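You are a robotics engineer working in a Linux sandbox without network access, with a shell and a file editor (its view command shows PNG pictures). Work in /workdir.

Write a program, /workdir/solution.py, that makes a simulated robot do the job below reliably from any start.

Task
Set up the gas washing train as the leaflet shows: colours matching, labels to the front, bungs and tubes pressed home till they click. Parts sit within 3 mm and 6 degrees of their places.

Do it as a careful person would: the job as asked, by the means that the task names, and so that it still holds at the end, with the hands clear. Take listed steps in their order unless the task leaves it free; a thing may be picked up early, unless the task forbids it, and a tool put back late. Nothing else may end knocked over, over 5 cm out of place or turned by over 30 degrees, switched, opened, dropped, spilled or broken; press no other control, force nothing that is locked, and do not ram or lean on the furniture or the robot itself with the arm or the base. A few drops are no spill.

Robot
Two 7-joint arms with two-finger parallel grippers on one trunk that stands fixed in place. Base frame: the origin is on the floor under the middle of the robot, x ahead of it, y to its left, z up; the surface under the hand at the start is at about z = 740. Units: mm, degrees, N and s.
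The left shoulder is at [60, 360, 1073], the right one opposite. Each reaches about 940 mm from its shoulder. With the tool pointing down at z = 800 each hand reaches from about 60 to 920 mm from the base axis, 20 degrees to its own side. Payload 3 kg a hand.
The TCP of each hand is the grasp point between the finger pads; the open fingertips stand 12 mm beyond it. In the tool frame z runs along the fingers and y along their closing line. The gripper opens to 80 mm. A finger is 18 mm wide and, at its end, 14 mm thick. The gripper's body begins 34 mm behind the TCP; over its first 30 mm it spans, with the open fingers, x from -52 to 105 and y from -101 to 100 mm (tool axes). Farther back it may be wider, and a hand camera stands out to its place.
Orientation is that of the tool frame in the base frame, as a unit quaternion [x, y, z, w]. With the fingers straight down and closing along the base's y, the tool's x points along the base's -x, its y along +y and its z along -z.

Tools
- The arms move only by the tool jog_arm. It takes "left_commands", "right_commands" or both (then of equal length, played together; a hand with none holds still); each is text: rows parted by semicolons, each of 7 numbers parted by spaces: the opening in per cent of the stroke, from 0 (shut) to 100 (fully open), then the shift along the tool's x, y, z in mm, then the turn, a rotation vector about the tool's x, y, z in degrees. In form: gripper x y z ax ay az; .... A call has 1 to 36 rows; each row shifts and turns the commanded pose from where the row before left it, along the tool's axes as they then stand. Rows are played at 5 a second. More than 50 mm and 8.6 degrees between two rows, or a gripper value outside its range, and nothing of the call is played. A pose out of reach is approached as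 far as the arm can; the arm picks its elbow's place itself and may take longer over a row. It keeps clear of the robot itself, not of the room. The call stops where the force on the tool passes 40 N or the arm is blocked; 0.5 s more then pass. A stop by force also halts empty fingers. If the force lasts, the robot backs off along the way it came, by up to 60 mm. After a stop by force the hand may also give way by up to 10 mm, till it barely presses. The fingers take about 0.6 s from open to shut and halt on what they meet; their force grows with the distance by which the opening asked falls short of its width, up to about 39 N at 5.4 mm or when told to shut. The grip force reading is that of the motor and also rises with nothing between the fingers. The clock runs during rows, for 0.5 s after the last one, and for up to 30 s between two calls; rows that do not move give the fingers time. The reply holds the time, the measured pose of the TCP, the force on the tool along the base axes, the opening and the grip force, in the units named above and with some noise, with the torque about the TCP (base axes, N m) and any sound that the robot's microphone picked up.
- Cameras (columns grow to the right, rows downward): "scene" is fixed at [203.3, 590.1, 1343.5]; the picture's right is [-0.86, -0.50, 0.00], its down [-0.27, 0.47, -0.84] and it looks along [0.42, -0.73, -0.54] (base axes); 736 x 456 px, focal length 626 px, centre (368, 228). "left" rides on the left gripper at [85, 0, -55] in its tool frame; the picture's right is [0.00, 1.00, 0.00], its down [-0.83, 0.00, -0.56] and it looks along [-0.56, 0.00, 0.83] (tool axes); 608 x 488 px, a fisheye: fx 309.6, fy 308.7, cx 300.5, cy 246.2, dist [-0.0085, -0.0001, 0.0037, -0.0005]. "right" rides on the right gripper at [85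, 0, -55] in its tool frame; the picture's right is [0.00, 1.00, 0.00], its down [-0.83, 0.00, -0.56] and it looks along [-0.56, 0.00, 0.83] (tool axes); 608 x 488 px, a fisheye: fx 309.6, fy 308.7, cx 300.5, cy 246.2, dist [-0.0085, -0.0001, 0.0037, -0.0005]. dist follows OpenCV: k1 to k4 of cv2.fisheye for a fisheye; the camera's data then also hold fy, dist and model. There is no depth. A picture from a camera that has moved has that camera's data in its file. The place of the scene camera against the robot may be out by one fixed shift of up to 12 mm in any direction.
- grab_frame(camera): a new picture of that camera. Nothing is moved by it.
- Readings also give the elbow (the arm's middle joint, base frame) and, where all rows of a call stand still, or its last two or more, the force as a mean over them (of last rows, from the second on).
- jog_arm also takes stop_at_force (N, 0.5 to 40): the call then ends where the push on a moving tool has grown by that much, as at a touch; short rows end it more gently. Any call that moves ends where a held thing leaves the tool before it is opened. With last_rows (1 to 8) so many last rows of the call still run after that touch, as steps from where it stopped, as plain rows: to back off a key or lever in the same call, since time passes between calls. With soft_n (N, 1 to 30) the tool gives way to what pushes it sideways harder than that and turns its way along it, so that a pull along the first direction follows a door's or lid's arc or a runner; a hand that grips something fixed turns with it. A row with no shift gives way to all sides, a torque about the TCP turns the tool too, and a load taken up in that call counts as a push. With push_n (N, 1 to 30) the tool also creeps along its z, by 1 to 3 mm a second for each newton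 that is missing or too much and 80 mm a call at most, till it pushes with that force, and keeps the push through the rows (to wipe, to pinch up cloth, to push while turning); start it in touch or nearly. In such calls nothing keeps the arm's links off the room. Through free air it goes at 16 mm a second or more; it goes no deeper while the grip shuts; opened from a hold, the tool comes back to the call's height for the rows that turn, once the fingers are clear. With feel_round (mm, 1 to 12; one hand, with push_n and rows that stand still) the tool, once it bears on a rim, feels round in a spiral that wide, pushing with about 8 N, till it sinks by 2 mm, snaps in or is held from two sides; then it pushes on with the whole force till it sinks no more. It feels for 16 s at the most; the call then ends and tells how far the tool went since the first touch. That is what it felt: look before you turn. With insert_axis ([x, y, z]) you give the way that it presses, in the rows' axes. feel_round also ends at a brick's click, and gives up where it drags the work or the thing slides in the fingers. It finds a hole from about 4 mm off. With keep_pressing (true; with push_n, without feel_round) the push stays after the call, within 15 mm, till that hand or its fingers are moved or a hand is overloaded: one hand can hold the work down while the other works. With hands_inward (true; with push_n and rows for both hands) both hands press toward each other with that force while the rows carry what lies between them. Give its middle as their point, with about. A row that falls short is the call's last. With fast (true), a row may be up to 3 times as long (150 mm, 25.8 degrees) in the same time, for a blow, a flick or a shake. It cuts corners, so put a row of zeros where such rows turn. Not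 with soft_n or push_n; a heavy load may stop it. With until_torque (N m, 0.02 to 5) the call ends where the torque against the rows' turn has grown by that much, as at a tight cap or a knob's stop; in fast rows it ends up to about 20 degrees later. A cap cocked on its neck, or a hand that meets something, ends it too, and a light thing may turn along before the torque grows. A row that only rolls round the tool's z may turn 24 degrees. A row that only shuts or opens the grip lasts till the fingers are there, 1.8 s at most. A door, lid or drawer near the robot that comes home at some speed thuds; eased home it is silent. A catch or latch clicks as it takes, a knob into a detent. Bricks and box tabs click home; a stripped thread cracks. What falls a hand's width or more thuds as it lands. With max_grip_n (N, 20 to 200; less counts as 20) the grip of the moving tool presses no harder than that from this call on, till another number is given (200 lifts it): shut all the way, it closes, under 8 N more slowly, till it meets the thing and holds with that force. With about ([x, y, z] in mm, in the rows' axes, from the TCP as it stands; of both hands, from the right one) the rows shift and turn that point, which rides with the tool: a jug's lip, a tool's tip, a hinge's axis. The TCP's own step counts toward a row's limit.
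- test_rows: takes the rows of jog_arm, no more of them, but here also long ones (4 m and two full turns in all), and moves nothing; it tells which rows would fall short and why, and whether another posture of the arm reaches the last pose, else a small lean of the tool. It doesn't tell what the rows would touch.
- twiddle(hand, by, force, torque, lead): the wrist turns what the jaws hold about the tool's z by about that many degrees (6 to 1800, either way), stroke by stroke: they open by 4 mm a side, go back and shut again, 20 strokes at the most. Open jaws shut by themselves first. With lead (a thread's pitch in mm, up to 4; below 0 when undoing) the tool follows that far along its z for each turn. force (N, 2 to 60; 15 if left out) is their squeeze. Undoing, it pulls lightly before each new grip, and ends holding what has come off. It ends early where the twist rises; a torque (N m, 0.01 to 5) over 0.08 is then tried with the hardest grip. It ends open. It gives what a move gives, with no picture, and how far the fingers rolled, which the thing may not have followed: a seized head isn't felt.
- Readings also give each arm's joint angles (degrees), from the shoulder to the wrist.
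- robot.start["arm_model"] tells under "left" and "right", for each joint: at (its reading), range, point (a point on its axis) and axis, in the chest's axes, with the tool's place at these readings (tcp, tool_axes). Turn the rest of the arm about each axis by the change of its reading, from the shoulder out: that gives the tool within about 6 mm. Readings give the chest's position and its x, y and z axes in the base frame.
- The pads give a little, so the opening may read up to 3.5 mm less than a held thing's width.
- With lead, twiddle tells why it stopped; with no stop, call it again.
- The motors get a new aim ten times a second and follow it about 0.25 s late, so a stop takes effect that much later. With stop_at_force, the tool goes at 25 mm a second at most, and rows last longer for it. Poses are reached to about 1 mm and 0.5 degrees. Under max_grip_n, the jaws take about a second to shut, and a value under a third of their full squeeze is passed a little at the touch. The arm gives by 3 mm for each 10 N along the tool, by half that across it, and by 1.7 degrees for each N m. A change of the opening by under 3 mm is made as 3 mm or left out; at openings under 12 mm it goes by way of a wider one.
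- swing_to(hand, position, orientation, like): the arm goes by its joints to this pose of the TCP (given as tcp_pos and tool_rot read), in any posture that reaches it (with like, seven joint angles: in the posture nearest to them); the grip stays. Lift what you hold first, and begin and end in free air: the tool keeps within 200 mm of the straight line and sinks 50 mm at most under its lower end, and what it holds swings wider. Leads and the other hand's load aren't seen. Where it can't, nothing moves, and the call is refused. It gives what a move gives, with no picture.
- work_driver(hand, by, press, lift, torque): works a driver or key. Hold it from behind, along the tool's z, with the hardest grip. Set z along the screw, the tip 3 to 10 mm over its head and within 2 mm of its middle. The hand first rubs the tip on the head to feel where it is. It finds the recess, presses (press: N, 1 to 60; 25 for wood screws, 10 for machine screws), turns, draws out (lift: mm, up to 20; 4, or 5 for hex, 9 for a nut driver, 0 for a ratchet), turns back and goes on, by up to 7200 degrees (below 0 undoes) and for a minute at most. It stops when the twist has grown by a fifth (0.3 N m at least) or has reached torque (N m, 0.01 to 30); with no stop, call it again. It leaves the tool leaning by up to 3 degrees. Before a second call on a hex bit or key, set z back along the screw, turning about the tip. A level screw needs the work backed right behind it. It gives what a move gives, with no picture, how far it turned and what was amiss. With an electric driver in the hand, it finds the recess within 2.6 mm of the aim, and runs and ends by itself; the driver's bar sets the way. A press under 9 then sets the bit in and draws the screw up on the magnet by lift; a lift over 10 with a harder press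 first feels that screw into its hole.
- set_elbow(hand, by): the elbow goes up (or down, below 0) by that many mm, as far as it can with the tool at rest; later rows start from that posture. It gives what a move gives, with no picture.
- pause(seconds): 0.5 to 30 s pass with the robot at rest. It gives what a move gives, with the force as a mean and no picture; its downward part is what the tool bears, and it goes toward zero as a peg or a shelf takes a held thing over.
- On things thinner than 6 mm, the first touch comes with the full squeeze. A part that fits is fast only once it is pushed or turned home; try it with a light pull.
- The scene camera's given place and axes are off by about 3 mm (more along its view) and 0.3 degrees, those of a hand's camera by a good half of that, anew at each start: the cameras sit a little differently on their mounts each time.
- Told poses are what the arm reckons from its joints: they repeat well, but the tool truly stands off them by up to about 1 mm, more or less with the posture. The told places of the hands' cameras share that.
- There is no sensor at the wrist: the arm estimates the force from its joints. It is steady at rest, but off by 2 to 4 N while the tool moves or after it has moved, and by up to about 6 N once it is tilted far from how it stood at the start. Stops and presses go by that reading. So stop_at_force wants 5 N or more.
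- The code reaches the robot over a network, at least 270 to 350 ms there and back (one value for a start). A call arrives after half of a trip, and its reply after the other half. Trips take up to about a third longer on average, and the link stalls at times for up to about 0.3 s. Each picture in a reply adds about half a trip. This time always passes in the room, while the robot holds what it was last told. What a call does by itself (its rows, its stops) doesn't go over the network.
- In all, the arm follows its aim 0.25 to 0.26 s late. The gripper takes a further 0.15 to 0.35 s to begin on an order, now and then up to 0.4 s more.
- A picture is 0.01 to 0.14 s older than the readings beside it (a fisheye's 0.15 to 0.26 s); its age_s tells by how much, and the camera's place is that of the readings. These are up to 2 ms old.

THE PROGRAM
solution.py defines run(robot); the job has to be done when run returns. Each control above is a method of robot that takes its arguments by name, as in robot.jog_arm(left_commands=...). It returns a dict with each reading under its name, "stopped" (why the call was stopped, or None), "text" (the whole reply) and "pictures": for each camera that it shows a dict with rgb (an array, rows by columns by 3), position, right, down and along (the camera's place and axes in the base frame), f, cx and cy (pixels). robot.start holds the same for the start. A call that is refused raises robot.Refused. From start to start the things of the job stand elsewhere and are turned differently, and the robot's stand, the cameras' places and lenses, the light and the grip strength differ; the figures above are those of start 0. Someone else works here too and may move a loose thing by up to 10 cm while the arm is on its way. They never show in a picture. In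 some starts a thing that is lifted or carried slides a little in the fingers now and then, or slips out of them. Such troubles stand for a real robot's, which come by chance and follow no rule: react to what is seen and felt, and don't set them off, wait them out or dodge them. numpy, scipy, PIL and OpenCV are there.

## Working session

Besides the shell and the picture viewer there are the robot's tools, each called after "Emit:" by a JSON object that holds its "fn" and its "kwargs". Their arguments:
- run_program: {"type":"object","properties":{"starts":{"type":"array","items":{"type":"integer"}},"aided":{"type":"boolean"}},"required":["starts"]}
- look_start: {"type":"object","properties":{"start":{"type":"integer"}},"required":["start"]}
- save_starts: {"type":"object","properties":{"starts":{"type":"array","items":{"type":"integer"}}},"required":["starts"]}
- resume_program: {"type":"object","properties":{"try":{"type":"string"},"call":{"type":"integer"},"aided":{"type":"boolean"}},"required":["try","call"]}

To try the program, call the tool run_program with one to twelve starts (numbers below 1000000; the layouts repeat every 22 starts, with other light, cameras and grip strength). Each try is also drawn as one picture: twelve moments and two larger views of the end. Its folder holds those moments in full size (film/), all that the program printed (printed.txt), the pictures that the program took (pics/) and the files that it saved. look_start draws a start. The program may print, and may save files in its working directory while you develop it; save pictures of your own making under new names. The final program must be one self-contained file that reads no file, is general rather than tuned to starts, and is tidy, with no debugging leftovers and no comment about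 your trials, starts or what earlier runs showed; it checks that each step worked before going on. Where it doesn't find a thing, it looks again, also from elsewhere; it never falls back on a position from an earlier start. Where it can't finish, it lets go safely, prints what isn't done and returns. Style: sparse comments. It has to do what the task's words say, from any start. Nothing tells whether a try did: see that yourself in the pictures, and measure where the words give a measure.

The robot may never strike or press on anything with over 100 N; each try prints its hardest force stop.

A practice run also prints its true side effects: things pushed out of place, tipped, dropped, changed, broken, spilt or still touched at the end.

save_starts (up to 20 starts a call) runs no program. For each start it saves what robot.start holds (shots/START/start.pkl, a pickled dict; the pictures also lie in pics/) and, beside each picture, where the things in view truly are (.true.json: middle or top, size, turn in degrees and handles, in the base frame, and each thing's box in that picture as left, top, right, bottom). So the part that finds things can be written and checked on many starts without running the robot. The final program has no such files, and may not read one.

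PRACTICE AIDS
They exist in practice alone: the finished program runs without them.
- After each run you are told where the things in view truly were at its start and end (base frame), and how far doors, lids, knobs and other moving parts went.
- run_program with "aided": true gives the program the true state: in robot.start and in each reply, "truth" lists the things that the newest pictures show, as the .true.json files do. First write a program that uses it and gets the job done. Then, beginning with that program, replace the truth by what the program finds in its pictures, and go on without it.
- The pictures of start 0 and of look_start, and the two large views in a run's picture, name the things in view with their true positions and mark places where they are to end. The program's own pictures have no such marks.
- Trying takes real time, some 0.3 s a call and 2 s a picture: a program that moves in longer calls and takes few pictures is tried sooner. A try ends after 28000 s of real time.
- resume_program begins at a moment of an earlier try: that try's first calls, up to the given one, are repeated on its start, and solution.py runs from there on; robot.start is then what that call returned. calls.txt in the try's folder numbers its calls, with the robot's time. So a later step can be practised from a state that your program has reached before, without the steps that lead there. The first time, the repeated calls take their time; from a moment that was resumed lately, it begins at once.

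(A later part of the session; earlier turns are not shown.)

Emit:
{"fn": "run_program", "kwargs": {"starts": [200,202,204,206,207,209,211,212]}}

```text
start 200: the program ran to its end; ended at 925 s after 444 calls; force stops 0; side effects: none; picture: runs/042_start200/film.png
truly, at the start (base frame, mm): generator bottle middle [631.0, -322.0, 782.0], turned -86.0 degrees; wash bottle middle [590.0, 190.0, 782.0], turned 116.0 degrees; trap bottle middle [486.0, 261.0, 782.0], turned 113.0 degrees; red bung middle [758.0, 284.0, 753.0], turned -32.0 degrees; blue bung middle [820.0, -174.0, 753.0], turned 6.0 degrees; yellow bung middle [658.0, -168.0, 753.0], turned 157.0 degrees; blue link tube middle [873.0, 128.0, 805.0], turned -82.0 degrees; yellow link tube middle [895.0, -39.0, 805.0], turned -82.0 degrees; thistle funnel middle [642.0, 12.0, 766.0], turned -42.0 degrees; drying tube middle [862.0, 208.0, 848.0], turned -82.0 degrees; sodium ball middle [699.0, 500.0, 763.0], turned -90.0 degrees; chloride ball middle [761.0, 500.0, 772.0], turned -90.0 degrees
truly, at the end (base frame, mm): generator bottle middle [686.0, 150.0, 788.0], turned -90.0 degrees; wash bottle middle [685.0, 60.0, 788.0], turned -91.0 degrees; trap bottle middle [686.0, -30.0, 788.0], turned -90.0 degrees; red bung middle [686.0, 150.0, 831.0], turned -90.0 degrees; blue bung middle [685.0, 60.0, 831.0], turned -91.0 degrees; yellow bung middle [686.0, -30.0, 831.0], turned -91.0 degrees; blue link tube middle [686.0, 100.0, 823.0], turned -90.0 degrees; yellow link tube middle [685.0, 10.0, 823.0], turned -89.0 degrees; thistle funnel middle [686.0, 150.0, 844.0], turned -63.0 degrees; drying tube middle [686.0, -41.0, 866.0], turned -121.0 degrees

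start 202: the program ran to its end; ended at 1009 s after 488 calls; force stops 0; side effects: none; picture: runs/042_start202/film.png
truly, at the start (base frame, mm): generator bottle middle [476.0, 31.0, 782.0], turned 80.0 degrees; wash bottle middle [659.0, 314.0, 782.0], turned 18.0 degrees; trap bottle middle [677.0, 97.0, 782.0], turned 28.0 degrees; red bung middle [671.0, 218.0, 753.0], turned -105.0 degrees; blue bung middle [617.0, -273.0, 753.0], turned -132.0 degrees; yellow bung middle [537.0, -158.0, 753.0], turned -146.0 degrees; blue link tube middle [787.0, 61.0, 805.0], turned -94.0 degrees; yellow link tube middle [774.0, -107.0, 805.0], turned -94.0 degrees; thistle funnel middle [696.0, -88.0, 749.0], turned -8.0 degrees; drying tube middle [792.0, 142.0, 848.0], turned -94.0 degrees; chloride ball middle [661.0, 450.0, 772.0], turned -90.0 degrees; sodium ball middle [599.0, 450.0, 763.0], turned -90.0 degrees; thumb nut middle [760.0, 446.0, 755.0], turned 90.0 degrees; chloride ball middle [599.0, 510.0, 772.0], turned -90.0 degrees; sodium ball middle [661.0, 510.0, 763.0], turned -90.0 degrees; tubing rack middle [782.0, -3.0, 783.0], turned -94.0 degrees
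truly, at the end (base frame, mm): generator bottle middle [585.0, 101.0, 788.0], turned -90.0 degrees; wash bottle middle [585.0, 11.0, 788.0], turned -90.0 degrees; trap bottle middle [586.0, -80.0, 788.0], turned -90.0 degrees; red bung middle [585.0, 101.0, 831.0], turned -90.0 degrees; blue bung middle [585.0, 11.0, 831.0], turned -89.0 degrees; yellow bung middle [586.0, -80.0, 831.0], turned -90.0 degrees; blue link tube middle [585.0, 50.0, 823.0], turned -90.0 degrees; yellow link tube middle [586.0, -40.0, 823.0], turned -90.0 degrees; thistle funnel middle [585.0, 101.0, 844.0], turned -13.0 degrees; drying tube middle [586.0, -91.0, 866.0], turned -30.0 degrees; sodium ball middle [599.0, 450.0, 763.0], turned -90.0 degrees; chloride ball middle [599.0, 510.0, 772.0], turned -90.0 degrees; chloride ball middle [661.0, 450.0, 772.0], turned -90.0 degrees; peg board middle [630.0, 510.0, 751.0], turned -90.0 degrees; sodium ball middle [599.0, 570.0, 763.0], turned -90.0 degrees; sodium ball middle [661.0, 510.0, 763.0], turned -90.0 degrees
the yellow bottle isn't where it was: looking again.

start 204: the program ran to its end; ended at 906 s after 436 calls; force stops 0; side effects: none; picture: runs/042_start204/film.png
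truly, at the start (base frame, mm): generator bottle middle [521.0, -24.0, 782.0], turned -44.0 degrees; wash bottle middle [813.0, 269.0, 782.0], turned 31.0 degrees; trap bottle middle [583.0, 321.0, 782.0], turned -3.0 degrees; red bung middle [677.0, 242.0, 753.0], turned -37.0 degrees; blue bung middle [586.0, -264.0, 753.0], turned 65.0 degrees; yellow bung middle [596.0, -138.0, 753.0], turned -112.0 degrees; blue link tube middle [845.0, 105.0, 805.0], turned -101.0 degrees; yellow link tube middle [814.0, -61.0, 805.0], turned -101.0 degrees; thistle funnel middle [690.0, 142.0, 764.0], turned 32.0 degrees; drying tube middle [860.0, 184.0, 848.0], turned -101.0 degrees; sodium ball middle [649.0, 500.0, 763.0], turned -90.0 degrees; chloride ball middle [711.0, 500.0, 772.0], turned -90.0 degrees; chloride ball middle [649.0, 560.0, 772.0], turned -90.0 degrees; sodium ball middle [711.0, 560.0, 763.0], turned -90.0 degrees; peg board middle [680.0, 560.0, 751.0], turned -90.0 degrees; thumb nut middle [810.0, 496.0, 755.0], turned 90.0 degrees
truly, at the end (base frame, mm): generator bottle middle [636.0, 150.0, 788.0], turned -90.0 degrees; wash bottle middle [636.0, 60.0, 788.0], turned -90.0 degrees; trap bottle middle [636.0, -29.0, 788.0], turned -90.0 degrees; red bung middle [636.0, 150.0, 831.0], turned -90.0 degrees; blue bung middle [636.0, 60.0, 831.0], turned -89.0 degrees; yellow bung middle [636.0, -29.0, 831.0], turned -90.0 degrees; blue link tube middle [636.0, 100.0, 823.0], turned -90.0 degrees; yellow link tube middle [635.0, 10.0, 823.0], turned -90.0 degrees; thistle funnel middle [636.0, 150.0, 844.0], turned -100.0 degrees; drying tube middle [636.0, -40.0, 866.0], turned 60.0 degrees; sodium ball middle [649.0, 500.0, 763.0], turned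 -90.0 degrees; chloride ball middle [649.0, 560.0, 772.0], turned -90.0 degrees

start 206: the program ran to its end; ended at 946 s after 453 calls; force stops 0; side effects: none; picture: runs/042_start206/film.png
truly, at the start (base frame, mm): generator bottle middle [820.0, 4.0, 782.0], turned 136.0 degrees; wash bottle middle [824.0, 278.0, 782.0], turned 148.0 degrees; trap bottle middle [436.0, 230.0, 782.0], turned 70.0 degrees; red bung middle [633.0, 181.0, 753.0], turned 100.0 degrees; blue bung middle [570.0, -187.0, 753.0], turned 25.0 degrees; yellow bung middle [686.0, -206.0, 753.0], turned -150.0 degrees; blue link tube middle [735.0, 75.0, 805.0], turned -90.0 degrees; yellow link tube middle [735.0, -94.0, 805.0], turned -90.0 degrees; thistle funnel middle [661.0, -37.0, 749.0], turned -8.0 degrees; drying tube middle [735.0, 155.0, 848.0], turned -90.0 degrees; chloride ball middle [661.0, 450.0, 772.0], turned -90.0 degrees; sodium ball middle [599.0, 450.0, 763.0], turned -90.0 degrees; thumb nut middle [760.0, 446.0, 755.0], turned 90.0 degrees; chloride ball middle [599.0, 510.0, 772.0], turned -90.0 degrees; sodium ball middle [661.0, 510.0, 763.0], turned -90.0 degrees; peg board middle [630.0, 510.0, 751.0], turned -90.0 degrees
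truly, at the end (base frame, mm): generator bottle middle [585.0, 101.0, 788.0], turned -90.0 degrees; wash bottle middle [586.0, 11.0, 788.0], turned -90.0 degrees; trap bottle middle [586.0, -79.0, 788.0], turned -90.0 degrees; red bung middle [585.0, 101.0, 831.0], turned -90.0 degrees; blue bung middle [586.0, 11.0, 831.0], turned -90.0 degrees; yellow bung middle [586.0, -79.0, 831.0], turned -91.0 degrees; blue link tube middle [586.0, 50.0, 823.0], turned -90.0 degrees; yellow link tube middle [586.0, -40.0, 823.0], turned -90.0 degrees; thistle funnel middle [585.0, 101.0, 844.0], turned 16.0 degrees; drying tube middle [586.0, -90.0, 866.0], turned -91.0 degrees; sodium ball middle [599.0, 450.0, 763.0], turned -90.0 degrees; chloride ball middle [599.0, 510.0, 772.0], turned -90.0 degrees; chloride ball middle [661.0, 450.0, 772.0], turned -90.0 degrees; peg board middle [630.0, 510.0, 751.0], turned -90.0 degrees; sodium ball middle [599.0, 570.0, 763.0], turned -90.0 degrees; sodium ball middle [661.0, 510.0, 763.0], turned -90.0 degrees

start 207: the program ran to its end; ended at 1060 s after 514 calls; force stops 0; side effects: none; picture: runs/042_start207/film.png
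truly, at the start (base frame, mm): generator bottle middle [764.0, -318.0, 782.0], turned -149.0 degrees; wash bottle middle [561.0, 413.0, 782.0], turned 54.0 degrees; trap bottle middle [609.0, 179.0, 782.0], turned 17.0 degrees; red bung middle [774.0, 229.0, 753.0], turned -104.0 degrees; blue bung middle [631.0, -265.0, 753.0], turned -168.0 degrees; yellow bung middle [718.0, -122.0, 753.0], turned 85.0 degrees; blue link tube middle [885.0, 165.0, 805.0], turned -95.0 degrees; yellow link tube middle [869.0, -3.0, 805.0], turned -95.0 degrees; thistle funnel middle [778.0, 100.0, 749.0], turned -13.0 degrees; drying tube middle [893.0, 245.0, 848.0], turned -95.0 degrees; sodium ball middle [699.0, 500.0, 763.0], turned -90.0 degrees; chloride ball middle [761.0, 500.0, 772.0], turned -90.0 degrees; chloride ball middle [699.0, 560.0, 772.0], turned -90.0 degrees
truly, at the end (base frame, mm): generator bottle middle [686.0, 150.0, 788.0], turned -90.0 degrees; wash bottle middle [685.0, 60.0, 788.0], turned -90.0 degrees; trap bottle middle [686.0, -30.0, 788.0], turned -90.0 degrees; red bung middle [686.0, 150.0, 831.0], turned -90.0 degrees; blue bung middle [685.0, 60.0, 831.0], turned -90.0 degrees; yellow bung middle [686.0, -30.0, 831.0], turned -89.0 degrees; blue link tube middle [685.0, 99.0, 823.0], turned -90.0 degrees; yellow link tube middle [685.0, 9.0, 823.0], turned -89.0 degrees; thistle funnel middle [686.0, 150.0, 844.0], turned 44.0 degrees; drying tube middle [686.0, -41.0, 866.0], turned -149.0 degrees
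the blue bottle isn't where it was: looking again.

start 209: the program ran to its end; ended at 948 s after 464 calls; force stops 0; side effects: none; picture: runs/042_start209/film.png
truly, at the start (base frame, mm): generator bottle middle [480.0, -98.0, 782.0], turned 25.0 degrees; wash bottle middle [513.0, 38.0, 782.0], turned -140.0 degrees; trap bottle middle [667.0, -62.0, 782.0], turned 3.0 degrees; red bung middle [726.0, 231.0, 753.0], turned -75.0 degrees; blue bung middle [683.0, -242.0, 753.0], turned 46.0 degrees; yellow bung middle [593.0, -215.0, 753.0], turned -119.0 degrees; blue link tube middle [756.0, 59.0, 805.0], turned -89.0 degrees; yellow link tube middle [759.0, -109.0, 805.0], turned -89.0 degrees; thistle funnel middle [672.0, 110.0, 749.0], turned -42.0 degrees; drying tube middle [755.0, 140.0, 848.0], turned -89.0 degrees; tubing rack middle [757.0, -5.0, 783.0], turned -89.0 degrees; chloride ball middle [661.0, 450.0, 772.0], turned -90.0 degrees; leaflet middle [968.0, 27.0, 873.0], turned -89.0 degrees; sodium ball middle [599.0, 450.0, 763.0], turned -90.0 degrees; thumb nut middle [760.0, 446.0, 755.0], turned 90.0 degrees; chloride ball middle [599.0, 510.0, 772.0], turned -90.0 degrees
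truly, at the end (base frame, mm): generator bottle middle [586.0, 101.0, 788.0], turned -90.0 degrees; wash bottle middle [586.0, 11.0, 788.0], turned -90.0 degrees; trap bottle middle [585.0, -79.0, 788.0], turned -90.0 degrees; red bung middle [586.0, 101.0, 831.0], turned -90.0 degrees; blue bung middle [586.0, 11.0, 831.0], turned -90.0 degrees; yellow bung middle [585.0, -79.0, 831.0], turned -90.0 degrees; blue link tube middle [586.0, 50.0, 823.0], turned -90.0 degrees; yellow link tube middle [586.0, -40.0, 823.0], turned -90.0 degrees; thistle funnel middle [586.0, 101.0, 844.0], turned -14.0 degrees; drying tube middle [585.0, -90.0, 866.0], turned -30.0 degrees; sodium ball middle [599.0, 450.0, 763.0], turned -90.0 degrees; chloride ball middle [599.0, 510.0, 772.0], turned -90.0 degrees; chloride ball middle [661.0, 450.0, 772.0], turned -90.0 degrees; peg board middle [630.0, 510.0, 751.0], turned -90.0 degrees; sodium ball middle [599.0, 570.0, 763.0], turned -90.0 degrees; sodium ball middle [661.0, 510.0, 763.0], turned -90.0 degrees

start 211: the program ran to its end; ended at 815 s after 403 calls; force stops 0; side effects: none; picture: runs/042_start211/film.png
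truly, at the start (base frame, mm): generator bottle middle [463.0, -67.0, 782.0], turned 109.0 degrees; wash bottle middle [536.0, 329.0, 782.0], turned 116.0 degrees; trap bottle middle [481.0, 57.0, 782.0], turned 54.0 degrees; red bung middle [714.0, 299.0, 753.0], turned 97.0 degrees; blue bung middle [541.0, -188.0, 753.0], turned -42.0 degrees; yellow bung middle [620.0, -196.0, 753.0], turned -173.0 degrees; blue link tube middle [679.0, 129.0, 805.0], turned -95.0 degrees; yellow link tube middle [664.0, -39.0, 805.0], turned -95.0 degrees; thistle funnel middle [755.0, -156.0, 749.0], turned 157.0 degrees; drying tube middle [686.0, 209.0, 848.0], turned -95.0 degrees; tubing rack middle [673.0, 65.0, 783.0], turned -95.0 degrees; sodium ball middle [599.0, 500.0, 763.0], turned -90.0 degrees; chloride ball middle [661.0, 500.0, 772.0], turned -90.0 degrees; leaflet middle [943.0, 142.0, 873.0], turned -79.0 degrees
truly, at the end (base frame, mm): generator bottle middle [585.0, 151.0, 788.0], turned -90.0 degrees; wash bottle middle [586.0, 61.0, 788.0], turned -90.0 degrees; trap bottle middle [586.0, -30.0, 788.0], turned -90.0 degrees; red bung middle [585.0, 151.0, 831.0], turned -91.0 degrees; blue bung middle [586.0, 61.0, 831.0], turned -91.0 degrees; yellow bung middle [586.0, -30.0, 831.0], turned -89.0 degrees; blue link tube middle [585.0, 100.0, 823.0], turned -89.0 degrees; yellow link tube middle [585.0, 10.0, 823.0], turned -90.0 degrees; thistle funnel middle [585.0, 151.0, 844.0], turned -13.0 degrees; drying tube middle [586.0, -41.0, 866.0], turned -120.0 degrees; sodium ball middle [599.0, 500.0, 763.0], turned -90.0 degrees; chloride ball middle [599.0, 560.0, 772.0], turned -90.0 degrees; chloride ball middle [661.0, 500.0, 772.0],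 turned -90.0 degrees

start 212: the program ran to its end; ended at 882 s after 432 calls; force stops 0; side effects: none; picture: runs/042_start212/film.png
truly, at the start (base frame, mm): generator bottle middle [496.0, -20.0, 782.0], turned 0.0 degrees; wash bottle middle [437.0, 231.0, 782.0], turned 91.0 degrees; trap bottle middle [466.0, 127.0, 782.0], turned -118.0 degrees; red bung middle [554.0, 289.0, 753.0], turned -62.0 degrees; blue bung middle [561.0, -275.0, 753.0], turned 61.0 degrees; yellow bung middle [552.0, -127.0, 753.0], turned -120.0 degrees; blue link tube middle [748.0, 156.0, 805.0], turned -90.0 degrees; yellow link tube middle [747.0, -13.0, 805.0], turned -90.0 degrees; thistle funnel middle [723.0, -185.0, 749.0], turned -5.0 degrees; drying tube middle [748.0, 236.0, 848.0], turned -90.0 degrees; tubing rack middle [747.0, 91.0, 783.0], turned -90.0 degrees; sodium ball middle [599.0, 500.0, 763.0], turned -90.0 degrees; chloride ball middle [661.0, 500.0, 772.0], turned -90.0 degrees; chloride ball middle [599.0, 560.0, 772.0], turned -90.0 degrees
truly, at the end (base frame, mm): generator bottle middle [586.0, 151.0, 788.0], turned -90.0 degrees; wash bottle middle [586.0, 61.0, 788.0], turned -90.0 degrees; trap bottle middle [585.0, -30.0, 788.0], turned -91.0 degrees; red bung middle [586.0, 151.0, 831.0], turned -91.0 degrees; blue bung middle [586.0, 61.0, 831.0], turned -89.0 degrees; yellow bung middle [585.0, -30.0, 831.0], turned -90.0 degrees; blue link tube middle [585.0, 100.0, 823.0], turned -90.0 degrees; yellow link tube middle [586.0, 10.0, 823.0], turned -90.0 degrees; thistle funnel middle [586.0, 151.0, 844.0], turned -60.0 degrees; drying tube middle [585.0, -41.0, 866.0], turned -150.0 degrees; sodium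 ball middle [599.0, 500.0, 763.0], turned -90.0 degrees; chloride ball middle [599.0, 560.0, 772.0], turned -90.0 degrees; chloride ball middle [661.0, 500.0, 772.0], turned -90.0 degrees
```

View /workdir/runs/042_start212/film.png

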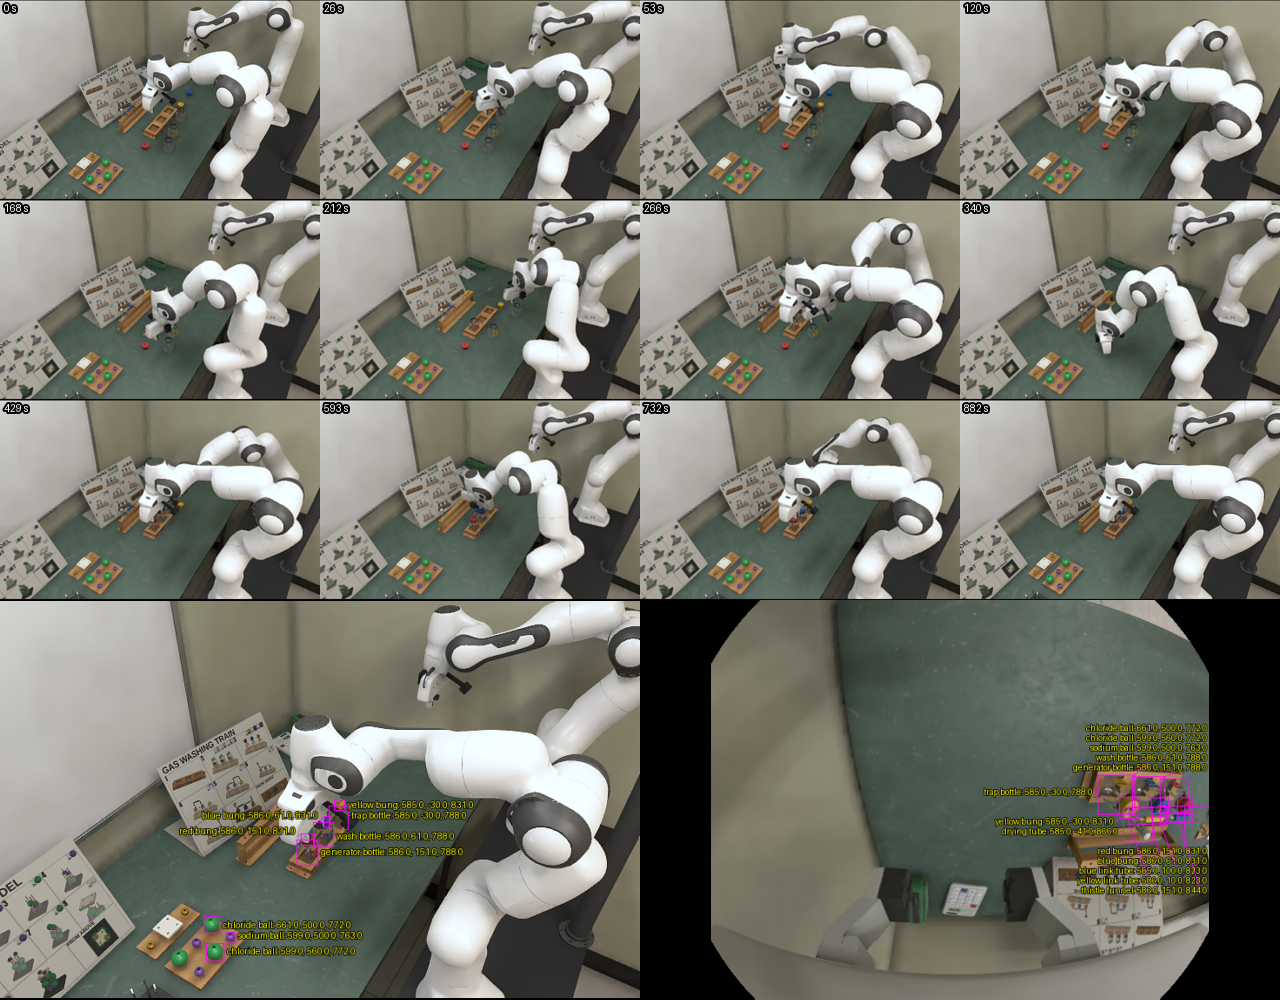

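```bash
cd /workdir && md5sum solution.py runs/04[12]_start*/solution.py | awk '{print $1}' | sort | uniq -c; grep -H . runs/04[12]_start*/printed.txt; grep -n -E "^(import|from) " solution.py
```

```text
     17 0d7925840758286c14f6a7530fae198d
runs/041_start193/printed.txt:the blue bottle slid in the fingers: looking again.
runs/041_start193/printed.txt:the red bung isn't where it was: looking again.
runs/041_start195/printed.txt:the red bottle slid in the fingers: looking again.
runs/041_start197/printed.txt:the blue bung isn't where it was: looking again.
runs/042_start202/printed.txt:the yellow bottle isn't where it was: looking again.
runs/042_start207/printed.txt:the blue bottle isn't where it was: looking again.
2:import collections
3:import contextlib
4:import copy
5:import functools
6:import itertools
8:import cv2
9:import numpy as np
10:from scipy import ndimage
11:from scipy.optimize import least_squares, linear_sum_assignment
12:from scipy.spatial.transform import Rotation
```

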